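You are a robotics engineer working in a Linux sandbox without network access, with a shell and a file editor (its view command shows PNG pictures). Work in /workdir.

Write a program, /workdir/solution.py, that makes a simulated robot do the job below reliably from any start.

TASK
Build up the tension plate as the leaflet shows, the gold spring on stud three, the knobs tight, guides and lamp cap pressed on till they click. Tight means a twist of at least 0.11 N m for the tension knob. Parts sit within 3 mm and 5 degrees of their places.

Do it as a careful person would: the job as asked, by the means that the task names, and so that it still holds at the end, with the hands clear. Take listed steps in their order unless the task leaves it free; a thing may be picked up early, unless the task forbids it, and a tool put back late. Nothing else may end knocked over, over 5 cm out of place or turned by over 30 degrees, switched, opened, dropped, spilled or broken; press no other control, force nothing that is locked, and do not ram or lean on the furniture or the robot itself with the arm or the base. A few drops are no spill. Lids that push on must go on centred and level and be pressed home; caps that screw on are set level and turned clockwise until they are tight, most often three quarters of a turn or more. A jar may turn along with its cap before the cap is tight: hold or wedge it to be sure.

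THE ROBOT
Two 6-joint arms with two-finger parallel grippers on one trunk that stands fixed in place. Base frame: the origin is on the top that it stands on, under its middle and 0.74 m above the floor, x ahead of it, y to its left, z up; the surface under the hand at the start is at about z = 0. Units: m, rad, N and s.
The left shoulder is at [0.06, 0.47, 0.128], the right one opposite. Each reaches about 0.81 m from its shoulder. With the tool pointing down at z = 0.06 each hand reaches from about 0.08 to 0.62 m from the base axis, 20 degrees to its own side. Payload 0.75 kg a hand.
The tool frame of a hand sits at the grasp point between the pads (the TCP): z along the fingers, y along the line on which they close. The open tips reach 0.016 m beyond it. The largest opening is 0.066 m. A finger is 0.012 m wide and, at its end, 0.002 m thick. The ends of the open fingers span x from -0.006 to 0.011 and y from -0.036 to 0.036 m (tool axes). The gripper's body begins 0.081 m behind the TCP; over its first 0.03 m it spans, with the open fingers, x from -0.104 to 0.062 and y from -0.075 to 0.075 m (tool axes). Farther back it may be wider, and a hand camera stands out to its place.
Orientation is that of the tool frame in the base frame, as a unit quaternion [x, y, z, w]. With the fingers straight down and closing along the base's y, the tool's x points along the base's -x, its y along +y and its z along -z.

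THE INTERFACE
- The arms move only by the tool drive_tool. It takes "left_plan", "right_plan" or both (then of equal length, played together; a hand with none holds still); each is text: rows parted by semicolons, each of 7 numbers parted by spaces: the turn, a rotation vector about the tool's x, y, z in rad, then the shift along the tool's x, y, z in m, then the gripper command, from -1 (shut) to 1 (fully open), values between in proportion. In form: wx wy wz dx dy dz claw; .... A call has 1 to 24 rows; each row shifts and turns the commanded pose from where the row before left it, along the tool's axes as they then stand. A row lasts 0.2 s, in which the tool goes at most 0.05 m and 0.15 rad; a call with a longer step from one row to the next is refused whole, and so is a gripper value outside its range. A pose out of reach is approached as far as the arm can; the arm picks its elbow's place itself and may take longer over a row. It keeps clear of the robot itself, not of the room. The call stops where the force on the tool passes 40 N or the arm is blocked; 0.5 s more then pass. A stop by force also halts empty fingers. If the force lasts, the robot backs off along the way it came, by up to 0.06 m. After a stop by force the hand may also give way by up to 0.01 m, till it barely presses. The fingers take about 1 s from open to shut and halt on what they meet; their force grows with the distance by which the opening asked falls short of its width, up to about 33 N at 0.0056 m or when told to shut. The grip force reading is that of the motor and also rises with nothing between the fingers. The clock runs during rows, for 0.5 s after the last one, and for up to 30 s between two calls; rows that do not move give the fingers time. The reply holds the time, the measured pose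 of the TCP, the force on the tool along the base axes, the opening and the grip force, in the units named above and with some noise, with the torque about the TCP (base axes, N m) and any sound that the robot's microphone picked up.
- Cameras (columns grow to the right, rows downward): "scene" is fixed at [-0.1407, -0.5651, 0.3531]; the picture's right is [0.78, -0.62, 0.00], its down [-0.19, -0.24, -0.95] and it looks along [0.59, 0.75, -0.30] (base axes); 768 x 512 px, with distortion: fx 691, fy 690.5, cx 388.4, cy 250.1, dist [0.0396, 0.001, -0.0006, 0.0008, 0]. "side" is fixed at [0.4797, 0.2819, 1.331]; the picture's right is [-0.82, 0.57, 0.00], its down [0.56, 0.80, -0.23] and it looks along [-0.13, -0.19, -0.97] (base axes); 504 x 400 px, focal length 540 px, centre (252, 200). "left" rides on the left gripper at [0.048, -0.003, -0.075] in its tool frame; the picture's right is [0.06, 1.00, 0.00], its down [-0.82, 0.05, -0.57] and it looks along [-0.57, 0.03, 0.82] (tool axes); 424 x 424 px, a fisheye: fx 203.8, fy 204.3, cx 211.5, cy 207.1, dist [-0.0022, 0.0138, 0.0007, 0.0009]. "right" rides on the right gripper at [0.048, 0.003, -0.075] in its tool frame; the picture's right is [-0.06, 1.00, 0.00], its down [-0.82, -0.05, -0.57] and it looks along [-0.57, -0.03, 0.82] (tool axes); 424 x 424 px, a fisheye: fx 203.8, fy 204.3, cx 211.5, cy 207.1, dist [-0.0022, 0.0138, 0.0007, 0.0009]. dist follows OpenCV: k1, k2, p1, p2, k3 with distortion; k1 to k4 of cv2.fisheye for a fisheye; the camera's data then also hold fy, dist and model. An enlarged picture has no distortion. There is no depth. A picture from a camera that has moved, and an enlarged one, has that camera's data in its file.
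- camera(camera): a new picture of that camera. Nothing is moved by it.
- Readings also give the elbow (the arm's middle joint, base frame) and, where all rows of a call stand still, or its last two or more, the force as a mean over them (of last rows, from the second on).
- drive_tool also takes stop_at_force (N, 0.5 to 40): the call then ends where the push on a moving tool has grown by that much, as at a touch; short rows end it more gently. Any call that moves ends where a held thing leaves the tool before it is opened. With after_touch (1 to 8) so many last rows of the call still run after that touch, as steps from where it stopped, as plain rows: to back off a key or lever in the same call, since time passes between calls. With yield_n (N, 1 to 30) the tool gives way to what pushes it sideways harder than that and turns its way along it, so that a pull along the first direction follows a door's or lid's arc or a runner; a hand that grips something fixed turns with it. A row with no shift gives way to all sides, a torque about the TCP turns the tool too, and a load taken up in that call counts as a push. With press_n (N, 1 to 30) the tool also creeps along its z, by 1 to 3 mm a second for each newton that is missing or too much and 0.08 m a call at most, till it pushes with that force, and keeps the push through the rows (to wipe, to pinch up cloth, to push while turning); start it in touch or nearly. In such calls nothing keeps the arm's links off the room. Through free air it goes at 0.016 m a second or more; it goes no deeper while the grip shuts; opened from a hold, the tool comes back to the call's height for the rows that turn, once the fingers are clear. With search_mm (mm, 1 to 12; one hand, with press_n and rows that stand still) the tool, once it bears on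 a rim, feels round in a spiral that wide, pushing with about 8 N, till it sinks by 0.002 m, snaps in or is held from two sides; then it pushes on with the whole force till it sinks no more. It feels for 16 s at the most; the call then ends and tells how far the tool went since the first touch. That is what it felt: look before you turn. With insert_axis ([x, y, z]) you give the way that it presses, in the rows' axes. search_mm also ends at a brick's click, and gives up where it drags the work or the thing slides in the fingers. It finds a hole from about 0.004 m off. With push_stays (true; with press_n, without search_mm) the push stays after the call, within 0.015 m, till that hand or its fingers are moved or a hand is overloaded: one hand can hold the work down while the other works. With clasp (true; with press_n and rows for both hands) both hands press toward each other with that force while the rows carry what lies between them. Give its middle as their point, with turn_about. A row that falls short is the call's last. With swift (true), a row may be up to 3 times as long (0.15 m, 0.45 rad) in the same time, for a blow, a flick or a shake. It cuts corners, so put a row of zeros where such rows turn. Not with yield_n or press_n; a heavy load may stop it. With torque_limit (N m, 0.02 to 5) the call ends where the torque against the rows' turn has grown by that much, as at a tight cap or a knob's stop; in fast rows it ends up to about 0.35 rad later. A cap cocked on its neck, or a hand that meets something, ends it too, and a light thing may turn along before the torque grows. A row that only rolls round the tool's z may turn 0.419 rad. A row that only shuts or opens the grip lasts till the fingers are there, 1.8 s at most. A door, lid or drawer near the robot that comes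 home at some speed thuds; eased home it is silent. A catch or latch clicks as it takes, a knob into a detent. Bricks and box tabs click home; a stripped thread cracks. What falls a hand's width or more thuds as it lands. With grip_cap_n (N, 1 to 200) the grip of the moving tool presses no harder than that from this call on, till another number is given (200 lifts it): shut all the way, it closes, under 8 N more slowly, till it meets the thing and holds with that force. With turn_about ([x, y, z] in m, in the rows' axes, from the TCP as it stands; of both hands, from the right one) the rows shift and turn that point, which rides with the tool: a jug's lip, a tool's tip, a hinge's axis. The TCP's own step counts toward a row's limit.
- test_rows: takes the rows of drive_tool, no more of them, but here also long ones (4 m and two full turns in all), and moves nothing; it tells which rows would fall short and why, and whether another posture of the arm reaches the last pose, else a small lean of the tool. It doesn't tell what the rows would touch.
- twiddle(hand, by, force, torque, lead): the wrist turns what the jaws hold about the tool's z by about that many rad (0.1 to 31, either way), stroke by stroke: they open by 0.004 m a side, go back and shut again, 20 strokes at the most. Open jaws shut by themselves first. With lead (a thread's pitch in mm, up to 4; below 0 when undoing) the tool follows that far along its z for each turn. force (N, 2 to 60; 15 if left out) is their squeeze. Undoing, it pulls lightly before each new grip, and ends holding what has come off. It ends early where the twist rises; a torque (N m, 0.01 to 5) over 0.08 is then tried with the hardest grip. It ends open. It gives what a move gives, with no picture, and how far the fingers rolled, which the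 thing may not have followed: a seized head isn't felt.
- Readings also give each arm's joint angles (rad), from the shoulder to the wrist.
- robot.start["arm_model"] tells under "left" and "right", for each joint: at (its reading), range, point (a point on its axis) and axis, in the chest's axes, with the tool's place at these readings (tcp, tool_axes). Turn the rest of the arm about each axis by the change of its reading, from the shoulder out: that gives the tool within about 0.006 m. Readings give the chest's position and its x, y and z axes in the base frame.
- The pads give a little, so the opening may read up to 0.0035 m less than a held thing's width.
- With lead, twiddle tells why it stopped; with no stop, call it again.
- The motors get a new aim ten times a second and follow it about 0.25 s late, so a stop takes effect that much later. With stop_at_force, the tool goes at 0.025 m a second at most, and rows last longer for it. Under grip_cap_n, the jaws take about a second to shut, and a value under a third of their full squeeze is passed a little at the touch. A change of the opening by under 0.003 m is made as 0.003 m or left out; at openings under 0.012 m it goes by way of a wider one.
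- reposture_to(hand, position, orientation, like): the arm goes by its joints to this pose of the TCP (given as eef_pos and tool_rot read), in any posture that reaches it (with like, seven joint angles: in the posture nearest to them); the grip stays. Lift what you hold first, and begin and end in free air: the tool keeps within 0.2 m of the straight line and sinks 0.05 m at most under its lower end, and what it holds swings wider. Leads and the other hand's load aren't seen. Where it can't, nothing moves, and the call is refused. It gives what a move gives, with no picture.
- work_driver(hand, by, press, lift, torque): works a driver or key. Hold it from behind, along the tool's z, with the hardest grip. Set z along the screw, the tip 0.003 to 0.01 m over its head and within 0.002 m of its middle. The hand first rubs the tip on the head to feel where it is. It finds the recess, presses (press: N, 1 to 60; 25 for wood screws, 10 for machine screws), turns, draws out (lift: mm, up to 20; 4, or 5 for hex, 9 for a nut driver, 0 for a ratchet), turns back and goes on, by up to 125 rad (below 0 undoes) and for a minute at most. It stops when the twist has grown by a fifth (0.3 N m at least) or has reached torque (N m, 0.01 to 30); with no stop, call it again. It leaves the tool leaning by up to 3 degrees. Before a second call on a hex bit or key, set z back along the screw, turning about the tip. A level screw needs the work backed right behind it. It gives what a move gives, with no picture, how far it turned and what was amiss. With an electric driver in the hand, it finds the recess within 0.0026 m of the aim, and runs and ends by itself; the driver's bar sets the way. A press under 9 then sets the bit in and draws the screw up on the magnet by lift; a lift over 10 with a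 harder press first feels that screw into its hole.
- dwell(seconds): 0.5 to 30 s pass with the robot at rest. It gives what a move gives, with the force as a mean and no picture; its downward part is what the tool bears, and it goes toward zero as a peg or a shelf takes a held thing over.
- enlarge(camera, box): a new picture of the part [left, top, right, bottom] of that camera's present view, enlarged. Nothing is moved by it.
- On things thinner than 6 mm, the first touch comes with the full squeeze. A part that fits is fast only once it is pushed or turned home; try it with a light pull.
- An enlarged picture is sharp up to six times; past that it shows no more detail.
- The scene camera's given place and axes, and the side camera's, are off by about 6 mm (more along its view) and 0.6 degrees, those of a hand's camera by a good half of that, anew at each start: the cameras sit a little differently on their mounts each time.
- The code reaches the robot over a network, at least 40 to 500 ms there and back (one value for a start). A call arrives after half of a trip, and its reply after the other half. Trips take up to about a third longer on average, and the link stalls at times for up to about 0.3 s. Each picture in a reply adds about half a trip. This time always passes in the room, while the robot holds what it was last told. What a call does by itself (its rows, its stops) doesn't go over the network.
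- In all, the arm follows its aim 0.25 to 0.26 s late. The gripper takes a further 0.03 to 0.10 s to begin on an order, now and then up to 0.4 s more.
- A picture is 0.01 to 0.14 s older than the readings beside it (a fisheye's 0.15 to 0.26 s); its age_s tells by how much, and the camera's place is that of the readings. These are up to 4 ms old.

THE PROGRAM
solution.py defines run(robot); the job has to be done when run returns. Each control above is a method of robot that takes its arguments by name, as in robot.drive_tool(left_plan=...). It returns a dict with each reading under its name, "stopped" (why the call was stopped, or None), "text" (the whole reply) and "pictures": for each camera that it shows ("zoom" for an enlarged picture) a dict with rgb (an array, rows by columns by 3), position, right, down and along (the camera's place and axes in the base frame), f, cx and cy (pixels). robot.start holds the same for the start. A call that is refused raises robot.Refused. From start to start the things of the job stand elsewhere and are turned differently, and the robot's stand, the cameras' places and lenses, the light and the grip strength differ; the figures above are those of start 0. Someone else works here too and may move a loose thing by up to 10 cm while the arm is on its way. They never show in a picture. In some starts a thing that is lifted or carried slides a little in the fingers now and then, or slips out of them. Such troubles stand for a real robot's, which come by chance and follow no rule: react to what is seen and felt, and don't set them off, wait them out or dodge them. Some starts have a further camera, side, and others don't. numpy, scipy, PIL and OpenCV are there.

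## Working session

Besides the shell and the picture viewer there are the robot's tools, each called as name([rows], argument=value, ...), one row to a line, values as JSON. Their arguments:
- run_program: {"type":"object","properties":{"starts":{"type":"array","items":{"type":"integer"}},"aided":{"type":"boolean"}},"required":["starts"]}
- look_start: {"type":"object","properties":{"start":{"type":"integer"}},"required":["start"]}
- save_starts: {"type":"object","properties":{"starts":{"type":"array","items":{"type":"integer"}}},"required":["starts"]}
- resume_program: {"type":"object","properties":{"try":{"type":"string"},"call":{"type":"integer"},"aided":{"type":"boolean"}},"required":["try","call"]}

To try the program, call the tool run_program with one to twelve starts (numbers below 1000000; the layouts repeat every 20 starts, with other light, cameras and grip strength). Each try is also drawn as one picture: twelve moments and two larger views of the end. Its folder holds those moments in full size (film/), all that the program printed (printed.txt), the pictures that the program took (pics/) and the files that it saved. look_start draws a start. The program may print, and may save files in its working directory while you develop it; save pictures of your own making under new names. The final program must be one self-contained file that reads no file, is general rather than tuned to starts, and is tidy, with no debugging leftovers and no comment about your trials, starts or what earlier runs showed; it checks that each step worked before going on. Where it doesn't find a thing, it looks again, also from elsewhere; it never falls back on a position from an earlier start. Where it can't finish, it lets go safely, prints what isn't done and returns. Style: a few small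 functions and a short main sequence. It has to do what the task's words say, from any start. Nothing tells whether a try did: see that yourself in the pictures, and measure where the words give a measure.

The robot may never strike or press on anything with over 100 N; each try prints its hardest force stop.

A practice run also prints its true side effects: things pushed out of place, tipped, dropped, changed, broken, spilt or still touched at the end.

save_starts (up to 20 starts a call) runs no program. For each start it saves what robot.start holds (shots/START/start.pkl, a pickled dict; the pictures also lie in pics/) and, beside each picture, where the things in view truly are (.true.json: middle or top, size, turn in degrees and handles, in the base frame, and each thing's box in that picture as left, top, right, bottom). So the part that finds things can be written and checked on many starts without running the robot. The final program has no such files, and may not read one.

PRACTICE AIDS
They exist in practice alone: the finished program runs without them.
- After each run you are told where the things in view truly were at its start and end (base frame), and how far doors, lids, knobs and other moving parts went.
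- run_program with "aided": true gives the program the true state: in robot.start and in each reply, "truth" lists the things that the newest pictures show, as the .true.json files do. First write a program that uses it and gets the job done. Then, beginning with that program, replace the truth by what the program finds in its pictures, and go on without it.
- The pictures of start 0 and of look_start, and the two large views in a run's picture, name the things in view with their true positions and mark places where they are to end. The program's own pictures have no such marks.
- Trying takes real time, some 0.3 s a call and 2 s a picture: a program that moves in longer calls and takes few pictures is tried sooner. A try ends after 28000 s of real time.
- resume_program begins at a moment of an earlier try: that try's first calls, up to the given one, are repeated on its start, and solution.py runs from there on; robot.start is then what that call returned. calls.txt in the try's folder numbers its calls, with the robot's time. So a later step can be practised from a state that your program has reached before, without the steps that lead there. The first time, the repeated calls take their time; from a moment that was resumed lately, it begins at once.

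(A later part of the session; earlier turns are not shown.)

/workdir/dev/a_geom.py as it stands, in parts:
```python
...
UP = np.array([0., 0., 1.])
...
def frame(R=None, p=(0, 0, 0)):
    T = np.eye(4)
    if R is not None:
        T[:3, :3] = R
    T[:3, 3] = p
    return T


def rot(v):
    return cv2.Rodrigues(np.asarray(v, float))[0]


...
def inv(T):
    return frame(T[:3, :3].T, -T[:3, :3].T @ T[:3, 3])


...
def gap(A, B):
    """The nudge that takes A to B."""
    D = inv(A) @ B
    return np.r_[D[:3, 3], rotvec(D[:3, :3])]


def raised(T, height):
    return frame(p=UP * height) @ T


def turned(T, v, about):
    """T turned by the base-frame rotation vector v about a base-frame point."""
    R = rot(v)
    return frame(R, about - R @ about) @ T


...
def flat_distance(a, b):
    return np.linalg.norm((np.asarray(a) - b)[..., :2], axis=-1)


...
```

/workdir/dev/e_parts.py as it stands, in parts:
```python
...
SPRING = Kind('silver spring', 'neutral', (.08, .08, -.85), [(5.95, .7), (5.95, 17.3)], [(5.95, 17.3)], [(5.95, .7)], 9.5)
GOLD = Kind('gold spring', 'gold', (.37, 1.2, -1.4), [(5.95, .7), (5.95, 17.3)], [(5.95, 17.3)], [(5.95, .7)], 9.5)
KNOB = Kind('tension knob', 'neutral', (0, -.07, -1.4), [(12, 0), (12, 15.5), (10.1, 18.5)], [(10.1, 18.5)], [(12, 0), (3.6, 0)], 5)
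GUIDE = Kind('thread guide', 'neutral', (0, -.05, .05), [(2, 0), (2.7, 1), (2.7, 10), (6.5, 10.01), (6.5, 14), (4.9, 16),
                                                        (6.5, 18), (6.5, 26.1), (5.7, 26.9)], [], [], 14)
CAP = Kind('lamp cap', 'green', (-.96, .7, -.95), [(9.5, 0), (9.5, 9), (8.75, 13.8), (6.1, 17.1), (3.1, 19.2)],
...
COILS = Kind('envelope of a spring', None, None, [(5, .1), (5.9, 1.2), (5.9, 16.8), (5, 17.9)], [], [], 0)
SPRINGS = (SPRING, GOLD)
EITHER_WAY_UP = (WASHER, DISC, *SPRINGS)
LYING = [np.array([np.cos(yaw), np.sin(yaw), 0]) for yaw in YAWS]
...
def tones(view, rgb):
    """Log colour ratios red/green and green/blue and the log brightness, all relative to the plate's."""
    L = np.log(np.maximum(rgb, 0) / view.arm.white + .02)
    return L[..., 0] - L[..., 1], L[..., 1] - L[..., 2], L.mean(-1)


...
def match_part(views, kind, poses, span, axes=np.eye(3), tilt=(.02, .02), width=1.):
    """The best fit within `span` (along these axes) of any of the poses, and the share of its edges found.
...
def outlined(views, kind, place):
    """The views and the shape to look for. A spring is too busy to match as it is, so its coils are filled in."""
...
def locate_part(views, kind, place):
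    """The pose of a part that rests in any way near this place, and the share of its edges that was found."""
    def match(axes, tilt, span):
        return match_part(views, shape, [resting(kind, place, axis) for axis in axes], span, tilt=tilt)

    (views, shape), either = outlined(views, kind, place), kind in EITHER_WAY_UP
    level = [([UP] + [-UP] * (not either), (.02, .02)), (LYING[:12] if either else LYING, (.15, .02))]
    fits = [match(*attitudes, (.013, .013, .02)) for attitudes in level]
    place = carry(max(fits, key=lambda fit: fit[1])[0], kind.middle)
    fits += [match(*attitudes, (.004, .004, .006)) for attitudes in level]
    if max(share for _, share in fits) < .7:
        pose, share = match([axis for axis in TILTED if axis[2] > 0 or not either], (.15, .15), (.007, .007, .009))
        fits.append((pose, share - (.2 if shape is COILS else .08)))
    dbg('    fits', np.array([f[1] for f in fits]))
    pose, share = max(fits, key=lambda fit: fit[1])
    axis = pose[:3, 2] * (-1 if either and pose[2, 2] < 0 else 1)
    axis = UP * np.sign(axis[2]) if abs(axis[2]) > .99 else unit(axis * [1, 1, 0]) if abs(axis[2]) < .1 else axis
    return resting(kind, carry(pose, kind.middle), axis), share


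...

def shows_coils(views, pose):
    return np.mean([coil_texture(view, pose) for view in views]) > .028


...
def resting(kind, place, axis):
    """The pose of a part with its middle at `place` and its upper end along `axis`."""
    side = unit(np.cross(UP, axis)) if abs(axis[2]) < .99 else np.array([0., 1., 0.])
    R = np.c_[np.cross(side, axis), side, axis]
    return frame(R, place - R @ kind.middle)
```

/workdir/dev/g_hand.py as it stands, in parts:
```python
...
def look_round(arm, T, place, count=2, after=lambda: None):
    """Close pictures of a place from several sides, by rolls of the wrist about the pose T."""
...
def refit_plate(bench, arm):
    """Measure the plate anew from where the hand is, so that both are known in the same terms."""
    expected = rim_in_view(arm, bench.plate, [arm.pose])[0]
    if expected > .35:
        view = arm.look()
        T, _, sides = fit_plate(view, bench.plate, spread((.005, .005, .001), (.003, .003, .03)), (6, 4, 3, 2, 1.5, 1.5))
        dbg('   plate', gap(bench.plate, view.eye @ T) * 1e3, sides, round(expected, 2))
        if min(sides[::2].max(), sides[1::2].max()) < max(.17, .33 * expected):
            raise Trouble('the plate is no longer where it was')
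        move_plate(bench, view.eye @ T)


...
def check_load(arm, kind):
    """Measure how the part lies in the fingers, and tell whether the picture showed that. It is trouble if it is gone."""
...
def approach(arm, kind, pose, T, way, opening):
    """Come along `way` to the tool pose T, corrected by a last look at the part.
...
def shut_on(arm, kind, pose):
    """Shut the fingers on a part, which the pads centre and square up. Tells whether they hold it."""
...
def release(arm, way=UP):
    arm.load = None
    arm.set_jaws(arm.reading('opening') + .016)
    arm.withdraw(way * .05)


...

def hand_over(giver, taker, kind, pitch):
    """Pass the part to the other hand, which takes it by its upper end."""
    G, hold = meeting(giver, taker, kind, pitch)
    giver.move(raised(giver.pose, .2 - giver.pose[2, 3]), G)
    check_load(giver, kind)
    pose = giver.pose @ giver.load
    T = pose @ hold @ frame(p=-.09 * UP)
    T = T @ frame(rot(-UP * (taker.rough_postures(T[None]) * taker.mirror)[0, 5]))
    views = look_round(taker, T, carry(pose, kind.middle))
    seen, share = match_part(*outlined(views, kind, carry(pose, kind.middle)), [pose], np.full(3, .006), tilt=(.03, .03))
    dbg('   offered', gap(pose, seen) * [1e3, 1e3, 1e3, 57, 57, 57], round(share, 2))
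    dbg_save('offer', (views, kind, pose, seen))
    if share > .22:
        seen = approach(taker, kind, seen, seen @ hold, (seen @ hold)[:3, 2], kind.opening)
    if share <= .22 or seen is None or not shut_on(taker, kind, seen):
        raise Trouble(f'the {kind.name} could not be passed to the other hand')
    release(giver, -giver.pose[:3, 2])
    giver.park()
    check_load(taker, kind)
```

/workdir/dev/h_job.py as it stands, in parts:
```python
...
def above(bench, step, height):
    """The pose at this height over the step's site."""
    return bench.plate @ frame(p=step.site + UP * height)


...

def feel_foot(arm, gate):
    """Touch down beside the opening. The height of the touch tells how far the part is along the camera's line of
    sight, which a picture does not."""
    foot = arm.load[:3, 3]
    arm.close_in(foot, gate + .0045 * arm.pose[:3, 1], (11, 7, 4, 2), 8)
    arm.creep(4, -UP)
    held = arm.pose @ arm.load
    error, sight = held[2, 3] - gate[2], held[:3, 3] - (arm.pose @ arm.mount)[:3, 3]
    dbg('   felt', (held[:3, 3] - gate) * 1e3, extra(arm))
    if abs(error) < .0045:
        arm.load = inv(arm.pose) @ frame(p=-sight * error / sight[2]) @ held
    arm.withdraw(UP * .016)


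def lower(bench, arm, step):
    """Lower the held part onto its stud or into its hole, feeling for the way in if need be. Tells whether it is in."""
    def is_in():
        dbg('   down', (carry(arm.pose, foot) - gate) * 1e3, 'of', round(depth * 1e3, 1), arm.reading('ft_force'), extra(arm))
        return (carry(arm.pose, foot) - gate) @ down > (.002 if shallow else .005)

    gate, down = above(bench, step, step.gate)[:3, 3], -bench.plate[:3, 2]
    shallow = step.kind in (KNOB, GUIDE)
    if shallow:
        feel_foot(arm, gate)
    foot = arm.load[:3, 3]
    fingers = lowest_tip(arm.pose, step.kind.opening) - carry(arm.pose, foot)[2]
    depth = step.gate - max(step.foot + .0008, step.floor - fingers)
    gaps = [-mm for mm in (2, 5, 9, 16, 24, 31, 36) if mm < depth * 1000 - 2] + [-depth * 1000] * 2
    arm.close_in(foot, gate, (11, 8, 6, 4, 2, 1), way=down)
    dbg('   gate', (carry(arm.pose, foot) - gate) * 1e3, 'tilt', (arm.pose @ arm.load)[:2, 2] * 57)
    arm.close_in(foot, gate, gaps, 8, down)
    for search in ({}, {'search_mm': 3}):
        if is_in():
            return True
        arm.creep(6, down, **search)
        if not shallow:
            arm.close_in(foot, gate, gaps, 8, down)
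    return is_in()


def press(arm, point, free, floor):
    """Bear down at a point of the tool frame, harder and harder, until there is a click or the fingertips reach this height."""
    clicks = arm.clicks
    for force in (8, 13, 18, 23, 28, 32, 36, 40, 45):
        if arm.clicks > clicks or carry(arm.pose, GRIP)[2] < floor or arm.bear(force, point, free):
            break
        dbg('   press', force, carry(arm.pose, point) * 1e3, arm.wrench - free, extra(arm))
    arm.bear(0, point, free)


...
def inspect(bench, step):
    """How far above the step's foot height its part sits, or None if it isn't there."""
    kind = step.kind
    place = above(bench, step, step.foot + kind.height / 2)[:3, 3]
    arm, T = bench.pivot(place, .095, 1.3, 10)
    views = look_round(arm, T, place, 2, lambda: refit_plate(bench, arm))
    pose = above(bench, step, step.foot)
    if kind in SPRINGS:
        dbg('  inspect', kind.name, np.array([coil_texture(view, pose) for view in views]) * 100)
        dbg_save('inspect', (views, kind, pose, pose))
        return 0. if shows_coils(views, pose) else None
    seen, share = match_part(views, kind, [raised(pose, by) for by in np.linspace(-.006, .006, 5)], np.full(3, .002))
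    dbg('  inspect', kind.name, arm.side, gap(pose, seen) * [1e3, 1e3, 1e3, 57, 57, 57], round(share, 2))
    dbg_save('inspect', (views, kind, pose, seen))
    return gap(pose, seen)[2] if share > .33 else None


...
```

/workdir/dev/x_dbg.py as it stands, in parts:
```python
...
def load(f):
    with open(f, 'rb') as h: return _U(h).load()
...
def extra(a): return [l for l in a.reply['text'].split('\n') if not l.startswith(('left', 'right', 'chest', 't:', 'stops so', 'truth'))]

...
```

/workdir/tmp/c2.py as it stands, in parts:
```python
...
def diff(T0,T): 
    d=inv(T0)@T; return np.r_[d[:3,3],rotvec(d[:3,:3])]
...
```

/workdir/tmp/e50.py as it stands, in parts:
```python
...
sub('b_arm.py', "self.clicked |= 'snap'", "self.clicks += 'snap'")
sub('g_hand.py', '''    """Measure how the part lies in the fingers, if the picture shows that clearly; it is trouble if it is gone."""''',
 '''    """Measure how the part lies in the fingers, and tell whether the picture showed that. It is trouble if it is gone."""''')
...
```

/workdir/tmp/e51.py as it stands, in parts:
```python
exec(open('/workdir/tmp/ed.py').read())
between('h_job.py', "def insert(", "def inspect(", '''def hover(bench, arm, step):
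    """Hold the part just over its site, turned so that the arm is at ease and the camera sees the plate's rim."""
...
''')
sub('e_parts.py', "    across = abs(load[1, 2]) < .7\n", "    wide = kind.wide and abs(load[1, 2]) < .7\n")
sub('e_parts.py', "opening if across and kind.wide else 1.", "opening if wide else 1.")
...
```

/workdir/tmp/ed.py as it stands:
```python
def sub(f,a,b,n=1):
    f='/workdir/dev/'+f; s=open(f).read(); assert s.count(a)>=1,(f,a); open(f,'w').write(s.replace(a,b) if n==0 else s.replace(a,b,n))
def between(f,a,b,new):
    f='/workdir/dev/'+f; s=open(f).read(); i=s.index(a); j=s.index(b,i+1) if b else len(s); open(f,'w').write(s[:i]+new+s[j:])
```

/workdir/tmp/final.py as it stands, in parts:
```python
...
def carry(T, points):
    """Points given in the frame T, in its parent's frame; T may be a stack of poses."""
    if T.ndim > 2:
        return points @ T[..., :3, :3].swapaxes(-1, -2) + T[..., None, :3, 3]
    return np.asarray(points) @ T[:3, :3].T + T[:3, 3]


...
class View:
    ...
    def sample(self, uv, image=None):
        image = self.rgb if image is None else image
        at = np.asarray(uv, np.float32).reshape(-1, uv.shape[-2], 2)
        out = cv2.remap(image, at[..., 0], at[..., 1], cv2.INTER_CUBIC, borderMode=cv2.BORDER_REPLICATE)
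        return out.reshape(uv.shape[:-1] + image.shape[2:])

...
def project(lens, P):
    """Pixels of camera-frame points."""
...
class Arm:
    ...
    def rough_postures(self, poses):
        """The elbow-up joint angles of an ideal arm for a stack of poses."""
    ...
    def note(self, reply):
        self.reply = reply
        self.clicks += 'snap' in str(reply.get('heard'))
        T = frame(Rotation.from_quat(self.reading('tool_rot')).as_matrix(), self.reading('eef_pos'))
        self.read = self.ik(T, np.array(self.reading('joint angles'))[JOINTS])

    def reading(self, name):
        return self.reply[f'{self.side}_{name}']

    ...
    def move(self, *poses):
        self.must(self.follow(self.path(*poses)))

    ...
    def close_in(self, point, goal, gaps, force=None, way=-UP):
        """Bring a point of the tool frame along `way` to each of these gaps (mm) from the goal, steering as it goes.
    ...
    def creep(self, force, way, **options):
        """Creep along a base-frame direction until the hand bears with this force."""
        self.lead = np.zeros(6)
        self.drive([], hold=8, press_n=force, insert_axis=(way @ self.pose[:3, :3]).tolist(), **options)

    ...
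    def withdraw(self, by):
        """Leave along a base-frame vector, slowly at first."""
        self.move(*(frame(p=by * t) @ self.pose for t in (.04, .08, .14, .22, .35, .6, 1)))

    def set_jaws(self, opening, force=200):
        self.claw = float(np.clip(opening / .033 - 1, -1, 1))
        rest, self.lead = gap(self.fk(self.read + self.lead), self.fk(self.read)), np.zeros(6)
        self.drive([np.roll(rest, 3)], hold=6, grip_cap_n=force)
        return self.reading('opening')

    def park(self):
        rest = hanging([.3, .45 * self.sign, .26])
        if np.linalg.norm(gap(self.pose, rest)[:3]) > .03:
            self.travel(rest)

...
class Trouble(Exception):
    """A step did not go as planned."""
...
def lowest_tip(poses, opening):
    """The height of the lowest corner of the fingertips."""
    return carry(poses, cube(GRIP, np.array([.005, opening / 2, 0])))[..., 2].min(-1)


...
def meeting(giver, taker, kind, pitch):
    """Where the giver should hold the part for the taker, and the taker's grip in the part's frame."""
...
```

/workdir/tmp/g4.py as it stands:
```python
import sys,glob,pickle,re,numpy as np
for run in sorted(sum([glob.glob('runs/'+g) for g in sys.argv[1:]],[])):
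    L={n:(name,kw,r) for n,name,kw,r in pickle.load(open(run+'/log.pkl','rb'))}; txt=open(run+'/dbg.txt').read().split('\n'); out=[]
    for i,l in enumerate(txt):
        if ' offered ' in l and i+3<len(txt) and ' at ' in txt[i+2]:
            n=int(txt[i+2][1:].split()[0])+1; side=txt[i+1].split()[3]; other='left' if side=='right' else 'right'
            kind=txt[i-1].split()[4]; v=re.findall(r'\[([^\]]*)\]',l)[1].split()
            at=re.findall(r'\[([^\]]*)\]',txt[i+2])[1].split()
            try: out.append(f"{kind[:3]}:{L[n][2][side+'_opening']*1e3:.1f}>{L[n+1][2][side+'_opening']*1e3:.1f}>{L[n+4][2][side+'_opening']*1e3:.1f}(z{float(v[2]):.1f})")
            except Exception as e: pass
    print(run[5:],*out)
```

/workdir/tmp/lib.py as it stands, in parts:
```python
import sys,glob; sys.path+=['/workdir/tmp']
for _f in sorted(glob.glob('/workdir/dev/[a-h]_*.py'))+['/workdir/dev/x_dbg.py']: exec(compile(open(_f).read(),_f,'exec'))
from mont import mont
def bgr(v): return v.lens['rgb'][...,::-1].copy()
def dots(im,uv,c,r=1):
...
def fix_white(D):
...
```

```bash
cd /workdir && python3 tmp/g4.py '033_*' '034_*'; cat tmp/s3.py; cat tmp/sv3.py; grep -n "offered" -A4 runs/034_start304/dbg.txt | head -80
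```

```text
033_start220 gui:11.6>11.6>11.6(z-0.4) gui:11.6>11.6>11.6(z-2.9) gui:11.6>11.6>11.6(z-1.4)
033_start221 gui:14.1>15.5>11.5(z0.9) gui:12.9>14.4>11.5(z1.1) gui:11.5>11.5>11.5(z2.6) gui:15.2>16.6>11.5(z0.3)
033_start223 gui:11.5>11.5>11.5(z0.7) gui:11.5>11.5>11.5(z0.0) gui:11.5>11.5>11.5(z-0.3)
033_start225 gui:11.4>11.4>11.4(z-1.1) gui:11.4>11.4>11.4(z-3.6) gui:11.4>11.4>11.4(z1.6) gui:11.4>11.4>11.4(z-0.8)
033_start228 gui:11.5>11.5>11.5(z-2.5) gui:11.5>11.5>11.5(z0.5) gui:11.5>11.5>11.5(z0.1) cap:17.5>17.5>17.5(z2.0)
033_start229 gui:11.3>11.3>11.3(z-0.0) gui:11.3>11.3>11.3(z0.3) gui:11.6>11.6>11.6(z-1.6) cap:18.0>18.0>18.0(z1.7)
033_start231 gui:11.4>11.4>11.4(z-0.1) gui:11.4>11.4>11.4(z1.4) gui:11.4>11.4>11.4(z-2.0)
033_start232 spr:10.8>10.8>10.8(z0.8) gui:11.4>11.4>11.4(z1.3) gui:11.7>11.7>11.4(z1.1) gui:11.4>11.4>11.4(z0.0)
033_start235 gui:11.5>11.5>11.5(z0.8) gui:11.5>11.5>11.5(z1.5) gui:11.5>11.5>11.5(z0.0)
033_start236 gui:11.5>11.5>11.5(z-2.3) gui:11.5>11.5>11.5(z1.3) gui:11.5>11.5>11.5(z-1.5)
033_start238 gui:11.4>11.4>11.4(z-0.2) gui:11.4>11.4>11.4(z-2.4) gui:11.4>11.4>11.4(z-0.8)
033_start239 gui:11.5>11.5>11.5(z-0.9) gui:11.5>11.5>11.5(z0.2) gui:11.5>11.5>11.5(z-0.2)
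034_start300 gui:11.3>11.3>11.3(z0.4) gui:11.3>11.3>11.3(z-3.0) gui:11.3>11.3>11.3(z-3.0)
034_start301 spr:15.5>16.7>3.3(z2.4) spr:22.9>32.9>32.9(z3.3) spr:10.8>10.8>10.8(z2.8) gui:11.5>11.5>11.5(z2.6) gui:11.5>11.5>11.5(z3.2) gui:11.5>11.5>11.5(z1.7)
034_start302 gui:11.4>11.4>11.4(z-1.0) gui:11.4>11.4>11.4(z1.6) gui:11.4>11.4>11.4(z1.4)
034_start304 gui:13.9>15.4>0.0(z-0.3) gui:15.1>16.6>0.0(z-1.0) gui:13.9>15.4>0.0(z0.4) gui:11.5>11.5>11.5(z-0.8) gui:14.6>16.1>0.0(z-0.9) gui:11.5>11.5>11.5(z-3.0) gui:11.5>11.5>11.5(z-1.2)
034_start305 gui:11.3>11.3>11.3(z-2.6) gui:11.3>11.3>11.3(z2.7) gui:11.3>11.3>11.3(z1.2)
034_start306 gui:11.5>11.5>11.5(z4.0) gui:11.5>11.5>11.5(z-0.9) gui:11.5>11.5>11.5(z1.1)
034_start307 spr:10.8>10.8>10.8(z2.0) gui:11.5>11.5>11.5(z-1.6) gui:11.5>11.5>11.5(z-0.1) gui:11.5>11.5>11.5(z-1.5) gui:11.5>11.5>11.5(z-0.1)
034_start309 gui:11.5>11.5>11.5(z-1.2) gui:11.5>11.5>11.5(z-1.5) gui:11.5>11.5>11.5(z-0.8) cap:17.8>17.8>17.8(z1.3)
034_start310 gui:11.4>11.4>11.4(z2.2) gui:11.4>11.4>11.4(z-1.3) gui:11.4>11.4>11.4(z0.4)
034_start313 gui:11.3>11.3>11.3(z-2.1) gui:11.7>11.7>11.7(z0.2) gui:11.3>11.3>11.3(z-0.0)
034_start314 gui:11.4>11.4>11.4(z-0.2) gui:11.4>11.4>11.4(z1.0) gui:11.4>11.4>11.4(z0.2) gui:11.4>11.4>11.4(z-1.1)
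034_start317 gui:11.3>11.3>11.3(z1.0) gui:11.3>11.3>11.3(z-2.2) gui:11.3>11.3>11.3(z1.7)
# usage: s3.py dir:lo-hi[:tags] ...   draws saved views
exec(open('tmp/lib.py').read())
ims=[]; W=int(os.environ.get('W',320))
def draw(view,kind,poses,n):
    im=bgr(view)
    for P,c in zip(poses,((0,255,0),)):
        T=inv(view.eye)@P
        pts,_=kind.edges(inv(T)[:3,3]); dots(im,project(view.lens,carry(T,pts[::2])),c,.9)
    im=cv2.resize(im,(W,W),interpolation=cv2.INTER_AREA); cv2.putText(im,str(n),(5,16),0,.5,(0,255,255),1); ims.append(im)
for a in sys.argv[1:]:
    a=a.split(':'); S=load(glob.glob(f'runs/{a[0]}/seen.pkl' if '_' in a[0] else f'runs/*_start{a[0]}/seen.pkl')[-1]); lo,hi=map(int,a[1].split('-'))
    for n,tag,d in S:
        if not lo<=n<=hi or (len(a)>2 and tag not in a[2]): continue
        name=f'{a[0]} {n} {tag}'
        if tag in('offer','inspect','measure'):
            for v in d[0]: draw(v,d[1],d[3:],name)
        if tag=='unseen':
            for v in d[0]: draw(v,d[1],[],name)
        if tag in('grasp','load'): draw(d[0],d[1],d[3:],name)
c=min(1280//W,len(ims))
cv2.imwrite('tmp/o.png',np.vstack([np.hstack([i for i in (ims+[ims[0]*0]*8)[k:k+c]]) for k in range(0,len(ims),c)]))
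# sv3.py globs: re-run note_parts on saved surveys, print differences to a baseline pickle
exec(open('tmp/lib.py').read())
def dbg(*a): pass
def dbg_save(*a): pass
out={}
for run in sorted(sum([glob.glob('runs/'+g) for g in sys.argv[2:]],[])):
    for n,tag,d in load(run+'/seen.pkl'):
        if tag=='survey':
            views,plate,fix,trays=d
            class B: pass
            b=B(); b.plate=plate; b.fixtures=lambda: fix; b.trays=trays
            note_parts(b,views); out[run[5:],n]=[(k.name,p) for k,p in b.loose]
if sys.argv[1]=='base': pickle.dump(out,open('tmp/svbase.pkl','wb'))
else:
    base=pickle.load(open('tmp/svbase.pkl','rb'))
    for key in out:
        d=lambda A,B:[f'{k}:{p[0]*1e3:.0f},{p[1]*1e3:.0f}' for k,p in A if not any(k==k2 and flat_distance(p,p2)<.008 for k2,p2 in B)]
        if d(out[key],base[key]) or d(base[key],out[key]): print(key,'new',d(out[key],base[key]),'lost',d(base[key],out[key]))
print(len(out))
369:[1173 2693]    offered [ 2.38 -0.89 -0.33 -0.17 -0.33  0.  ] 0.77
370-[1175 2700]   grasp left lean 18 stretch 0.484 moved [ 0.75  0.11 -0.  ] 0.75
371-[1180 2708]    at [ 0.01 -0.02 -1.55] False
372-[1186 2724]    load thread guide [ 2.22  0.06 27.04] change [ 1.92  0.06  0.97 -0.    0.08  0.  ] 0.07 0.0139
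373-[1186 2724]   insert left cost 0.3 stretch 0.457 lean 0
--
401:[1294 2982]    offered [ 0.97 -1.22 -1.   -0.06  1.16 -0.  ] 0.77
402-[1296 2988]   grasp left lean 18 stretch 0.489 moved [ 0.08 -0.2   0.04] 0.9
403-[1302 2998]    at [ 0.32 -0.19 -0.22] False
404-[1308 3014]    load thread guide [ 1.65  0.07 28.04] change [ 1.06  0.07  0.48  0.04 -0.43  0.  ] 0.15 0.0151
405-[1308 3014]   insert left cost 0.5 stretch 0.459 lean 1
--
433:[1415 3264]    offered [-1.51 -1.09  0.36  0.09 -0.84  0.  ] 0.78
434-[1419 3277]   grasp left lean 28 stretch 0.506 moved [ 0.69 -0.73  0.15] 0.75
435-[1425 3287]    at [-0.92 -0.46 -0.84] False
436-[1431 3303]    load thread guide [ 1.92  0.04 27.63] change [ 2.14  0.04  1.05 -0.02 -0.17 -0.  ] 0.1 0.0139
437-[1431 3303]   insert left cost 0.3 stretch 0.458 lean 0
--
455:[1508 3480]    offered [-4.12 -1.82 -0.82 -0.03 -0.61 -0.  ] 0.73
456-[1512 3493]   grasp left lean 27 stretch 0.46 moved [-0.16  0.96 -0.06] 0.8
457-[1517 3501]    at [-0.01  0.21  0.31] False
458-[1523 3517]    load thread guide [ 4.06  0.04 29.25] change [-0.02  0.04 -0.05  0.03  0.45 -0.  ] 0.48 0.0115
459-[1523 3517]   insert left cost 0.3 stretch 0.457 lean 0
--
482:[1585 3646]    offered [ 4.07 -1.85 -0.94 -0.12  0.86  0.  ] 0.75
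483-[1587 3652]   grasp left lean 20 stretch 0.478 moved [ 0.25  1.08 -0.02] 0.76
484-[1593 3662]    at [ 0.88  0.68 -1.75] False
485-[1599 3678]    load thread guide [ 1.66  0.02 27.06] change [ 1.97  0.02  0.94 -0.07 -0.19 -0.  ] 0.12 0.0146
486-[1599 3678]   insert left cost 0.6 stretch 0.498 lean 1
--
513:[1709 3953]    offered [-3.47 -0.92 -2.96 -0.38 -1.39  0.  ] 0.76
514-[1713 3966]   grasp left lean 28 stretch 0.504 moved [ 0.87 -0.17  0.09] 0.8
515-[1718 3974]    at [-0.02  0.22 -0.01] False
516-[1724 3990]    load thread guide [ 3.72  0.09 29.66] change [ 0.41  0.09  0.11  0.09 -1.06  0.  ] 0.63 0.0115
517-[1724 3990]   insert left cost 0.5 stretch 0.5 lean 1
--
585:[2310 5253]    offered [ 0.89 -0.86 -1.18 -0.25  0.48 -0.  ] 0.75
586-[2312 5260]   grasp left lean 17 stretch 0.493 moved [ 0.14 -0.29  0.04] 0.88
587-[2317 5267]    at [-0.11  0.14  0.38] False
588-[2323 5283]    load thread guide [ 3.85  0.08 30.34] change [-0.47  0.08 -0.13 -0.24  1.19  0.  ] 0.49 0.0115
589-[2323 5283]   insert left cost 2.4 stretch 0.542 lean 1
```

```bash
cd /workdir && W=256 python3 tmp/s3.py 034_start307:1400-1660:measure,inspect
```

```text
(no output)
```

View /workdir/tmp/o.png

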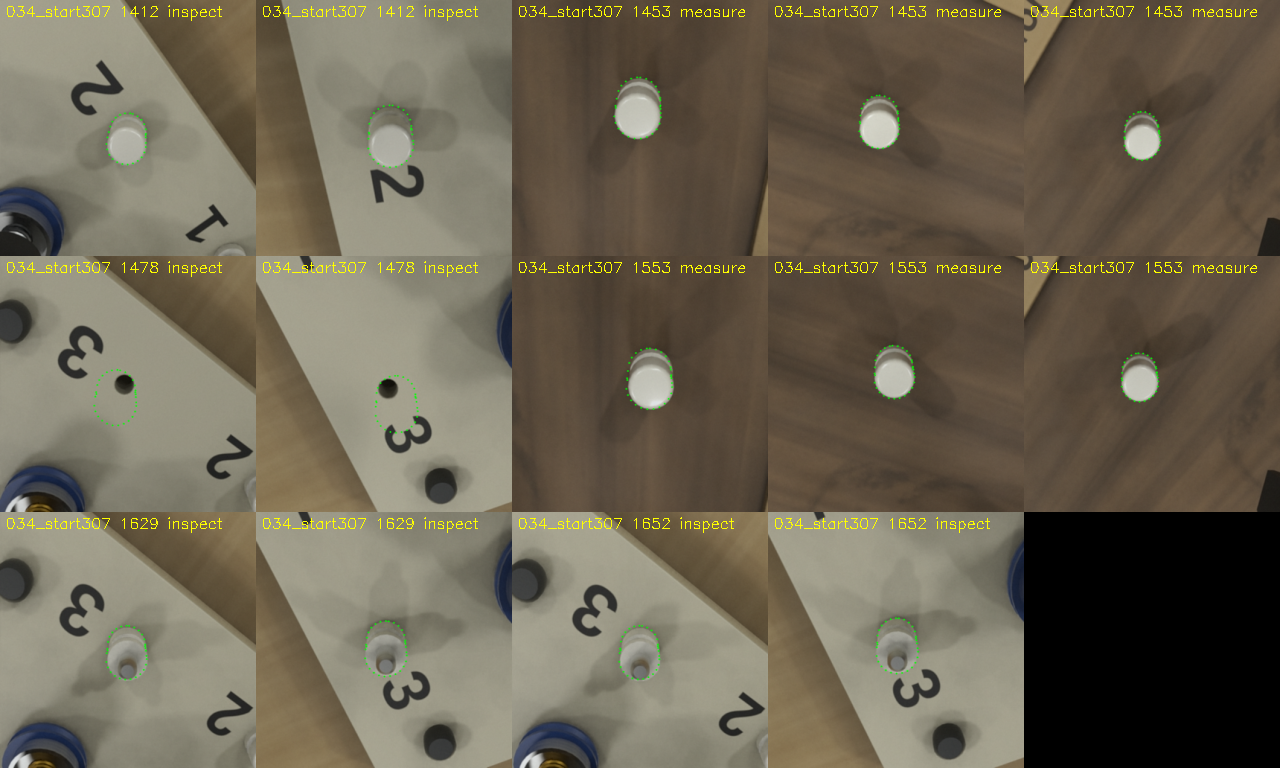

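```bash
cd /workdir && cat > tmp/pin1.py <<'EOF'
exec(open('tmp/lib.py').read())
def dbg(*a): pass
def dbg_save(*a): pass
def pin_spread(views, pose):
    top = carry(pose, UP * .01845) + UP * .00845
    out=[]
    for view in views:
        disc = top + np.vstack([r * np.array(LYING) for r in (.001, .002, .003, .004)])
        light = np.log(np.maximum(view.sample(project(view.lens, carry(inv(view.eye), disc))), 0) + 12).mean(-1)
        out.append(np.diff(np.percentile(light, [15, 85]))[0])
    return np.array(out)
R=[]
for run in sorted(glob.glob('runs/03[234]_*')):
    try: S=load(run+'/seen.pkl')
    except Exception as e: continue
    for n,tag,d in S:
        if tag in('measure','inspect') and d[1] is GUIDE and abs(d[3][2,2])>.95:
            s=pin_spread(d[0],d[3]); R.append((s.mean(),run[5:],n,tag,round(d[3][2,2],2),s.round(3)))
R.sort(key=lambda r:-r[0])
for r in R[:25]: print(*r)
print(len(R), np.percentile([r[0] for r in R],[10,50,90]))
for r in R:
    if r[3]=='measure': print(*r)
EOF
python3 tmp/pin1.py
```

```text
0.5230364203453064 033_start221 1232 inspect 1.0 [0.55 0.5 ]
0.5034270882606506 033_start221 1245 inspect 1.0 [0.54 0.47]
0.5015766024589539 033_start221 1305 inspect 1.0 [0.54 0.46]
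0.46026402711868286 034_start314 1305 inspect 1.0 [0.35 0.57]
0.44058507680892944 034_start314 1292 inspect 1.0 [0.32 0.56]
0.4020887017250061 034_start304 1951 inspect 1.0 [0.01 0.79]
0.39019203186035156 034_start304 1838 inspect 1.0 [0.01 0.77]
0.3888739347457886 034_start307 1665 inspect 1.0 [0.48 0.3 ]
0.3854634761810303 034_start307 1774 inspect 1.0 [0.48 0.29]
0.3841528296470642 034_start307 1738 inspect 1.0 [0.5  0.27]
0.38121360540390015 034_start307 1848 inspect 1.0 [0.48 0.28]
0.377604603767395 034_start307 1701 inspect 1.0 [0.47 0.28]
0.3767685294151306 034_start307 1871 inspect 1.0 [0.5  0.26]
0.37582749128341675 034_start304 2064 inspect 1.0 [0.01 0.74]
0.3728433847427368 034_start307 1812 inspect 1.0 [0.46 0.28]
0.36165452003479004 034_start307 1629 inspect 1.0 [0.46 0.26]
0.3589763641357422 034_start307 1652 inspect 1.0 [0.47 0.25]
0.35591310262680054 034_start307 1761 inspect 1.0 [0.46 0.26]
0.35492831468582153 034_start307 1725 inspect 1.0 [0.48 0.23]
0.35271644592285156 034_start307 1835 inspect 1.0 [0.45 0.26]
0.3522891402244568 034_start307 1799 inspect 1.0 [0.47 0.24]
0.3520250916481018 034_start307 1688 inspect 1.0 [0.44 0.26]
0.15850210189819336 033_start225 1372 inspect 1.0 [0.1  0.22]
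0.0999823808670044 033_start225 1383 inspect 1.0 [0.07 0.14]
0.06442832946777344 034_start313 1229 inspect 1.0 [0.11 0.02]
115 [0.02 0.02 0.38]
0.0453721284866333 034_start301 1902 measure 1.0 [0.09 0.02 0.03]
0.020933071772257488 034_start307 1553 measure -1.0 [0.04 0.01 0.01]
0.018494486808776855 034_start307 1453 measure -1.0 [0.02 0.02 0.01]
```

```bash
cd /workdir && W=256 python3 tmp/s3.py 033_start221:1232-1232:inspect 034_start314:1292-1292:inspect 034_start304:1951-1951:inspect 033_start225:1372-1383:inspect 034_start301:1902-1902:measure 034_start313:1229-1229:inspect; grep -n "^\[1232 \|^\[1245 " runs/033_start221/dbg.txt; grep -n "^\[1292 " runs/034_start314/dbg.txt; grep "^\[1372 \|^\[1383 " runs/033_start225/dbg.txt;  grep "^\[1951 " runs/034_start304/dbg.txt; grep "^\[1629 " runs/034_start307/dbg.txt
```

```text
387:[1232 2370]    plate [-0.94  0.7  -0.3   0.27  0.97 -1.66] [1.   0.62 0.51 1.  ] 0.51
388:[1232 2370]   inspect thread guide left [-0.63  0.91 -2.51 -0.46  0.43  0.  ] 0.16
389:[1232 2370] TROUBLE thread guide in hole 1 the thread guide is not in its place 
392:[1245 2400]    plate [-1.01  0.79 -0.37  0.56  2.03 -3.15] [1.   0.57 0.49 1.  ] 0.47
393:[1245 2400]   inspect thread guide left [-0.51  0.96 -3.07 -0.15 -0.1  -0.  ] 0.15
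410:[1292 2536]    plate [ 0.37  0.66 -0.2   0.75 -1.13  1.94] [1.   0.78 0.74 0.27] 0.96
411:[1292 2536]   inspect thread guide left [-2.17  1.93 -0.21 -0.04 -0.38  0.  ] 0.13
412:[1292 2536] TROUBLE thread guide in hole 2 the thread guide is not in its place 
[1372 2686]    plate [-0.29 -0.5   0.01 -3.12 -0.33  0.17] [1.   0.51 0.46 0.51] 0.76
[1372 2686]   inspect thread guide left [ 0.61 -0.21  2.72 -0.44  0.49 -0.  ] 0.16
[1372 2686] TROUBLE thread guide in hole 2 the thread guide is not in its place 
[1383 2709]    plate [-0.55 -0.68  0.43 -3.13 -0.92  0.43] [1.   0.54 0.51 0.54] 0.81
[1383 2709]   inspect thread guide left [ 0.55 -1.79 -3.61  0.16  0.22 -0.  ] 0.2
[1951 4465]    plate [ 1.61  0.22 -0.31 -1.8   2.26 -0.47] [1.   1.   0.72 0.7 ] 0.57
[1951 4465]   inspect thread guide left [ 1.17  2.71 -0.25 -0.41  0.29  0.  ] 0.06
[1629 3478]    plate [-0.08  0.22 -0.85  0.3   2.44  1.43] [0.89 0.92 0.68 0.  ] 0.78
[1629 3478]   inspect thread guide left [-0.84  0.92  2.17  0.13  0.34  0.  ] 0.91
```

View /workdir/tmp/o.png

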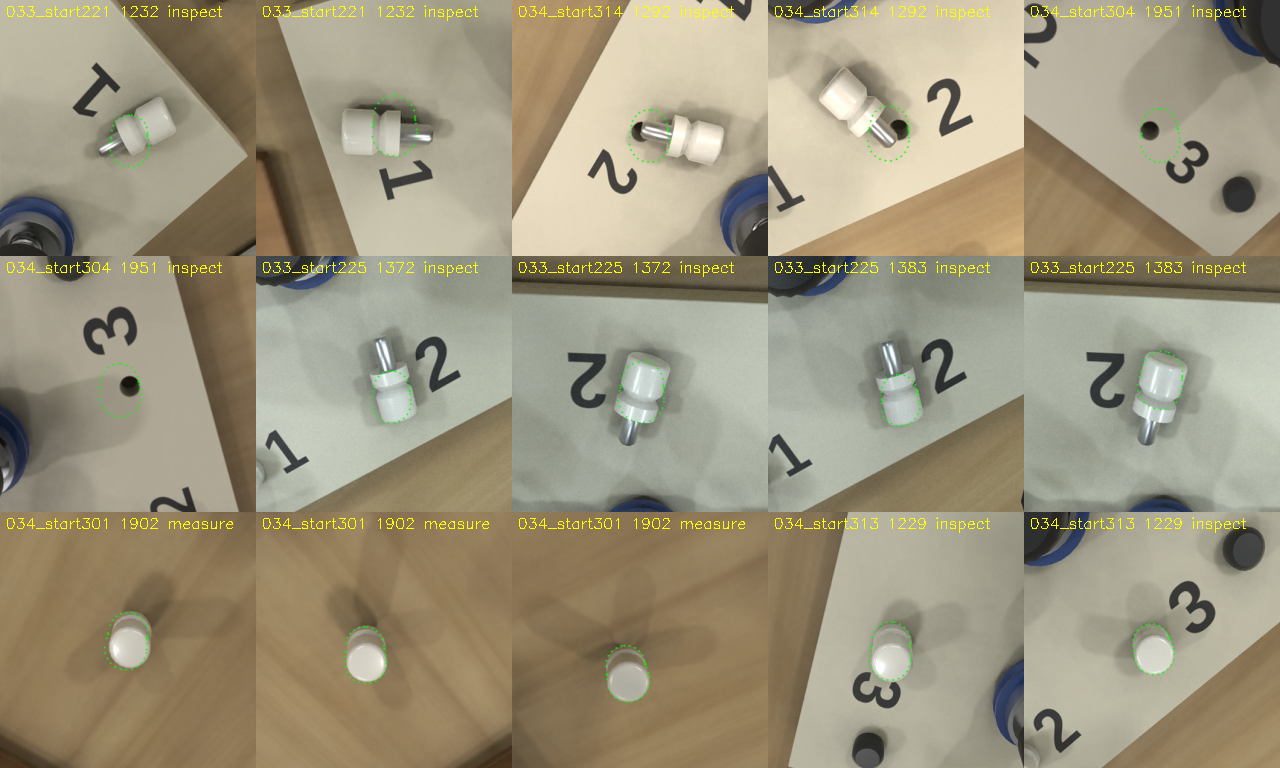

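```bash
cd /workdir && cat > tmp/g5.py <<'EOF'
import sys,glob,re,numpy as np,collections
D=collections.defaultdict(list); F=collections.defaultdict(list)
for run in sorted(sum([glob.glob('runs/'+g) for g in sys.argv[1:]],[])):
    kind=None
    for l in open(run+'/dbg.txt'):
        m=re.search(r' load (\w+ \w+) ',l)
        if m: kind=m.group(1)
        if '  down [' in l:
            v=np.array(re.findall(r'\[([^\]]*)\]',l)[1].split(),float); D[kind].append((np.hypot(*v[:2]),v[2],run[5:],l.split()[0]))
        if '  felt [' in l:
            v=np.array(re.findall(r'\[([^\]]*)\]',l)[1].split(),float); F[kind].append((v[2],run[5:],l.split()[0]))
for k,v in D.items():
    v.sort(reverse=True); print(k,len(v),np.percentile([x[0] for x in v],[50,90,97]).round(1)); print('    ',[(round(float(a),1),float(b),c[4:],d) for a,b,c,d in v[:6]])
for k,v in F.items():
    v.sort(); print('felt',k,len(v),np.percentile([x[0] for x in v],[3,10,50,90,97]).round(1),[(float(a),b[4:],c) for a,b,c in v[:4]+v[-4:]])
EOF
python3 tmp/g5.py '032_*' '033_*' '034_*'
```

```text
felt washer 151 [0.6 1.1 1.4]
     [(3.2, -0.1, 'start310', '[170'), (2.8, -0.47, 'start235', '[213'), (2.6, -0.77, 'start235', '[217'), (2.2, -1.81, 'start302', '[171'), (1.4, -37.88, 'start216', '[134'), (1.3, -37.39, 'start203', '[216')]
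tension disc 146 [0.6 1.3 1.9]
     [(3.6, -1.47, 'start210', '[270'), (3.1, 0.31, 'start310', '[262'), (2.9, -0.44, 'start210', '[265'), (2.5, -0.17, 'start210', '[325'), (2.0, -1.11, 'start301', '[253'), (1.7, -37.78, 'start216', '[301')]
spring seat 133 [0.6 1.1 3. ]
     [(4.6, -0.42, 'start302', '[482'), (4.1, 2.09, 'start210', '[416'), (3.2, 0.28, 'start310', '[460'), (3.0, -2.29, 'start310', '[465'), (3.0, -0.29, 'start302', '[486'), (2.0, -0.61, 'start235', '[475')]
silver spring 68 [0.6 1.3 3.4]
     [(7.5, -16.68, 'start301', '[515'), (3.8, -2.47, 'start301', '[513'), (3.4, -27.06, 'start200', '[507'), (2.6, 0.29, 'start310', '[601'), (1.9, -28.76, 'start310', '[606'), (1.5, -25.51, 'start205', '[700')]
gold spring 30 [0.5 1.3 3. ]
     [(8.4, -10.09, 'start307', '[618'), (2.3, -2.46, 'start307', '[616'), (1.4, -28.42, 'start235', '[650'), (1.3, -24.14, 'start232', '[721'), (1.0, -26.86, 'start300', '[697'), (0.9, -27.03, 'start236', '[626')]
tension knob 171 [0.7 2.2 4.4]
     [(7.9, 8.61, 'start218', '[1059'), (6.3, -4.5, 'start223', '[807'), (5.1, 8.6, 'start218', '[1027'), (5.1, -4.62, 'start310', '[742'), (4.9, 8.22, 'start218', '[1042'), (4.4, 8.66, 'start218', '[1026')]
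thread guide 113 [0.7 2.3 3.2]
     [(15.9, -6.02, 'start314', '[1274'), (6.2, -1.25, 'start225', '[1356'), (5.2, 2.37, 'start225', '[1318'), (3.3, -4.52, 'start225', '[1358'), (3.1, 0.14, 'start301', '[1710'), (3.0, 0.1, 'start225', '[1319')]
lamp cap 26 [0.9 1.5 1.6]
     [(1.7, -4.49, 'start210', '[1372'), (1.6, -6.74, 'start228', '[1422'), (1.5, -6.99, 'start210', '[1377'), (1.5, -3.43, 'start300', '[1393'), (1.5, -8.56, 'start221', '[1666'), (1.3, -8.08, 'start223', '[1288')]
felt tension knob 88 [-1.5 -0.7  0.1  1.2  5.2] [(-3.11, 'start300', '[1056'), (-1.91, 'start236', '[777'), (-1.8, 'start314', '[973'), (-1.37, 'start228', '[823'), (3.04, 'start219', '[922'), (8.53, 'start218', '[1050'), (8.86, 'start218', '[1034'), (9.49, 'start218', '[1019')]
felt thread guide 84 [-2.  -1.7  0.3  2.8  3.6] [(-8.02, 'start307', '[1600'), (-2.28, 'start302', '[1258'), (-2.03, 'start305', '[1453'), (-1.92, 'start310', '[1307'), (3.48, 'start225', '[1309'), (3.74, 'start314', '[1240'), (3.85, 'start210', '[1211'), (5.56, 'start314', '[1263')]
```

```bash
cd /workdir && cat > tmp/e1.py <<'EOF'
exec(open('/workdir/tmp/ed.py').read())
# 1 hand-over
sub('e_parts.py',"(6.5, 18), (6.5, 26.1), (5.7, 26.9)], [], [], 14)","(6.5, 18), (6.5, 26.1), (5.7, 26.9)], [], [], 15.5)")
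between('g_hand.py','def hand_over(',None,'''def take_over(taker, kind, pose, hold):
    """Shut the fingers on an offered part, and again farther up if they close on the other hand's fingers.
    Tells whether they hold the part alone."""
    for up in (0, .0025, .005):
        T = pose @ raised(hold, up)
        pose = approach(taker, kind, pose, T, T[:3, 2], kind.opening)
        if pose is None:
            break
        if shut_on(taker, kind, pose) and taker.reading('opening') < 2 * kind.radius - .0005:
            return True
        dbg('   AGAIN', taker.reading('opening'))
        taker.load = None
        taker.set_jaws(kind.opening)
    return False


def hand_over(giver, taker, kind, pitch):
    """Pass the part to the other hand, which takes it by its upper end."""
    G, hold = meeting(giver, taker, kind, pitch)
    giver.move(raised(giver.pose, .2 - giver.pose[2, 3]), G)
    check_load(giver, kind)
    pose = giver.pose @ giver.load
    T = pose @ hold @ frame(p=-.09 * UP)
    T = T @ frame(rot(-UP * (taker.rough_postures(T[None]) * taker.mirror)[0, 5]))
    views = look_round(taker, T, carry(pose, kind.middle))
    seen, share = match_part(*outlined(views, kind, carry(pose, kind.middle)), [pose], np.full(3, .006), tilt=(.03, .03))
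    dbg('   offered', gap(pose, seen) * [1e3, 1e3, 1e3, 57, 57, 57], round(share, 2))
    dbg_save('offer', (views, kind, pose, seen))
    if share < .22 or not take_over(taker, kind, seen, hold):
        raise Trouble(f'the {kind.name} could not be passed to the other hand')
    release(giver, -giver.pose[:3, 2])
    giver.park()
    taker.note(giver.reply)
    check_load(taker, kind)

''')
# 2 pin
sub('e_parts.py','''    return resting(kind, carry(pose, kind.middle), axis), share
''','''    pose = resting(kind, carry(pose, kind.middle), axis)
    if kind is GUIDE and abs(axis[2]) == 1 and shows_pin(views, pose) == (axis[2] > 0):
        pose = turned(pose, [np.pi, 0, 0], carry(pose, GUIDE_BODY))
    return pose, share
''')
sub('e_parts.py','''def shows_coils(views, pose):''','''def shows_pin(views, pose):
    """Whether a guide that stands in this pose, or the other way up, has its pin on top in place of its plain head."""
    face = carry(pose, GUIDE_BODY) + UP * (GUIDE.height - GUIDE_BODY[2]) + np.vstack([r * np.array(LYING) for r in (.001, .002, .003, .004)])
    light = [tones(view, view.sample(project(view.lens, carry(inv(view.eye), face))))[2] for view in views]
    dbg('    pin', np.diff(np.percentile(light, [15, 85], axis=1), axis=0))
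    return np.diff(np.percentile(light, [15, 85], axis=1), axis=0).mean() > .18


def shows_coils(views, pose):''')
sub('e_parts.py','''SPRINGS = (SPRING, GOLD)
''','''GUIDE_BODY = UP * .0185  # the middle of a guide without its pin
SPRINGS = (SPRING, GOLD)
''')
sub('h_job.py',"    return gap(pose, seen)[2] if share > .33 else None","    return gap(pose, seen)[2] if share > .33 and not (kind is GUIDE and shows_pin(views, seen)) else None")
between('h_job.py','def feel_foot(','def press(','''def feel_foot(arm, gate):
    """Touch down beside the opening. The height of the touch tells how far the part is along the camera's line of
    sight, which a picture does not. Tells whether the touch came about where it should."""
    foot = arm.load[:3, 3]
    arm.close_in(foot, gate + .0045 * arm.pose[:3, 1], (11, 7, 4, 2), 8)
    arm.creep(4, -UP)
    held = arm.pose @ arm.load
    error, sight = held[2, 3] - gate[2], held[:3, 3] - (arm.pose @ arm.mount)[:3, 3]
    dbg('   felt', (held[:3, 3] - gate) * 1e3, extra(arm))
    likely = -.005 < error < .007
    if likely:
        arm.load = inv(arm.pose) @ frame(p=-sight * error / sight[2]) @ held
    arm.withdraw(UP * .016)
    return likely


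def lower(bench, arm, step):
    """Lower the held part onto its stud or into its hole, feeling for the way in if need be. Tells whether it is in."""
    gate, down = above(bench, step, step.gate)[:3, 3], -bench.plate[:3, 2]
    shallow = step.kind in (KNOB, GUIDE)
    if shallow and not feel_foot(arm, gate):
        return False
    foot = arm.load[:3, 3]
    fingers = lowest_tip(arm.pose, step.kind.opening) - carry(arm.pose, foot)[2]
    depth = step.gate - max(step.foot + .0008, step.floor - fingers)
    gaps = [-mm for mm in (2, 5, 9, 16, 24, 31, 36) if mm < depth * 1000 - 2] + [-depth * 1000] * 2
    arm.close_in(foot, gate, (11, 8, 6, 4, 2, 1), way=down)
    dbg('   gate', (carry(arm.pose, foot) - gate) * 1e3, 'tilt', (arm.pose @ arm.load)[:2, 2] * 57)
    arm.close_in(foot, gate, gaps, 8, down)
    for search in ({}, {'search_mm': 3}, None):
        dbg('   down', (carry(arm.pose, foot) - gate) * 1e3, 'of', round(depth * 1e3, 1), arm.reading('ft_force'), extra(arm))
        if flat_distance(carry(arm.pose, foot), gate) > step.kind.radius:
            break
        if (carry(arm.pose, foot) - gate) @ down > (.002 if shallow else .005):
            return True
        if search is not None:
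            arm.creep(6, down, **search)
            if not shallow:
                arm.close_in(foot, gate, gaps, 8, down)
    return False


''')
sub('g_hand.py',"max(.17, .33 * expected)","max(.17, .25 * expected)")
EOF
python3 tmp/e1.py; cat dev/a_geom.py | sed -n 1,99p; grep -n "^\[51[0-9] \|^\[52[0-9] " runs/034_start301/dbg.txt
```

```text
from collections import namedtuple
from copy import copy
from itertools import cycle, product

import cv2
import numpy as np
from scipy.spatial.transform import Rotation

UP = np.array([0., 0., 1.])
DOWN = np.diag([-1., 1., -1.])      # tool axes with the fingers straight down
GRIP = np.array([.0034, 0., .016])  # middle of the fingertips in the tool frame
YAWS = np.arange(-12, 12) * np.pi / 12


# ---------------------------------------------------------------- geometry

def frame(R=None, p=(0, 0, 0)):
    T = np.eye(4)
    if R is not None:
        T[:3, :3] = R
    T[:3, 3] = p
    return T


def rot(v):
    return cv2.Rodrigues(np.asarray(v, float))[0]


def rotvec(R):
    return Rotation.from_matrix(R).as_rotvec()


def inv(T):
    return frame(T[:3, :3].T, -T[:3, :3].T @ T[:3, 3])


def carry(T, points):
    """Points given in the frame T, in its parent's frame; T may be a stack of poses."""
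    if T.ndim > 2:
        return points @ T[..., :3, :3].swapaxes(-1, -2) + T[..., None, :3, 3]
    return np.asarray(points) @ T[:3, :3].T + T[:3, 3]


def nudge(T, x):
    """T shifted by x[:3] and turned by x[3:] in its own axes."""
    return T @ frame(rot(x[3:6]), x[:3])


def gap(A, B):
    """The nudge that takes A to B."""
    D = inv(A) @ B
    return np.r_[D[:3, 3], rotvec(D[:3, :3])]


def raised(T, height):
    return frame(p=UP * height) @ T


def turned(T, v, about):
    """T turned by the base-frame rotation vector v about a base-frame point."""
    R = rot(v)
    return frame(R, about - R @ about) @ T


def unit(v):
    return v / (np.linalg.norm(v, axis=-1, keepdims=True) + 1e-12)


def angle(a, b):
    return np.arctan2(np.linalg.norm(np.cross(a, b)), np.dot(a, b))


def flat_distance(a, b):
    return np.linalg.norm((np.asarray(a) - b)[..., :2], axis=-1)


def hanging(p, yaw=0., pitch=0.):
    """Tool pose with the fingers down at p."""
    return frame(rot(UP * yaw) @ DOWN @ rot([0, pitch, 0]), p)


def cube(middle, half):
    return middle + half * np.array(list(product((-1, 1), repeat=3)))


def spread(shift, turn):
    """Covariance of a pose that is uncertain by these shifts and turns."""
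    return np.diag(np.r_[np.ones(3) * shift, np.ones(3) * turn] ** 2)


def solve(residual, x, steps=4):
    """Gauss-Newton on a vector of residuals; returns x and its information matrix."""
    for _ in range(steps):
        r = residual(x)
        J = np.array([(residual(x + 1e-6 * e) - r) / 1e-6 for e in np.eye(len(x))]).T
        x = x - np.linalg.solve(J.T @ J, J.T @ r)
    return x, J.T @ J


163:[510 903]    gate [0.26 0.7  0.44] tilt [ 1.57 -1.32]
164:[513 906]    down [ 2.61 -2.72 -2.47] of 27.2 [-1.0, -0.1, 1.1] ["stopped in row 3 (left hand): the force on the tool changed by as much as was asked; the commanded pose now lies on the row's line, as far along as the tool got"]
165:[515 910]    down [  4.38  -6.11 -16.68] of 27.2 [0.5, -0.9, 0.0] ["stopped in row 3 (left hand): the force on the tool changed by as much as was asked; the commanded pose now lies on the row's line, as far along as the tool got"]
166:[521 923]    plate [ 0.45 -1.13 -0.3  -0.38 -0.47  0.41] [0.51 0.   0.92 1.  ] 0.8
167:[524 926]    plate [-0.83  0.39 -0.12  0.81  0.04 -1.  ] [0.88 1.   1.   1.  ] 0.5
168:[524 926]   inspect silver spring [0.98 0.63]
169:[524 926] TROUBLE silver spring on stud 1 the silver spring is not in its place 
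```

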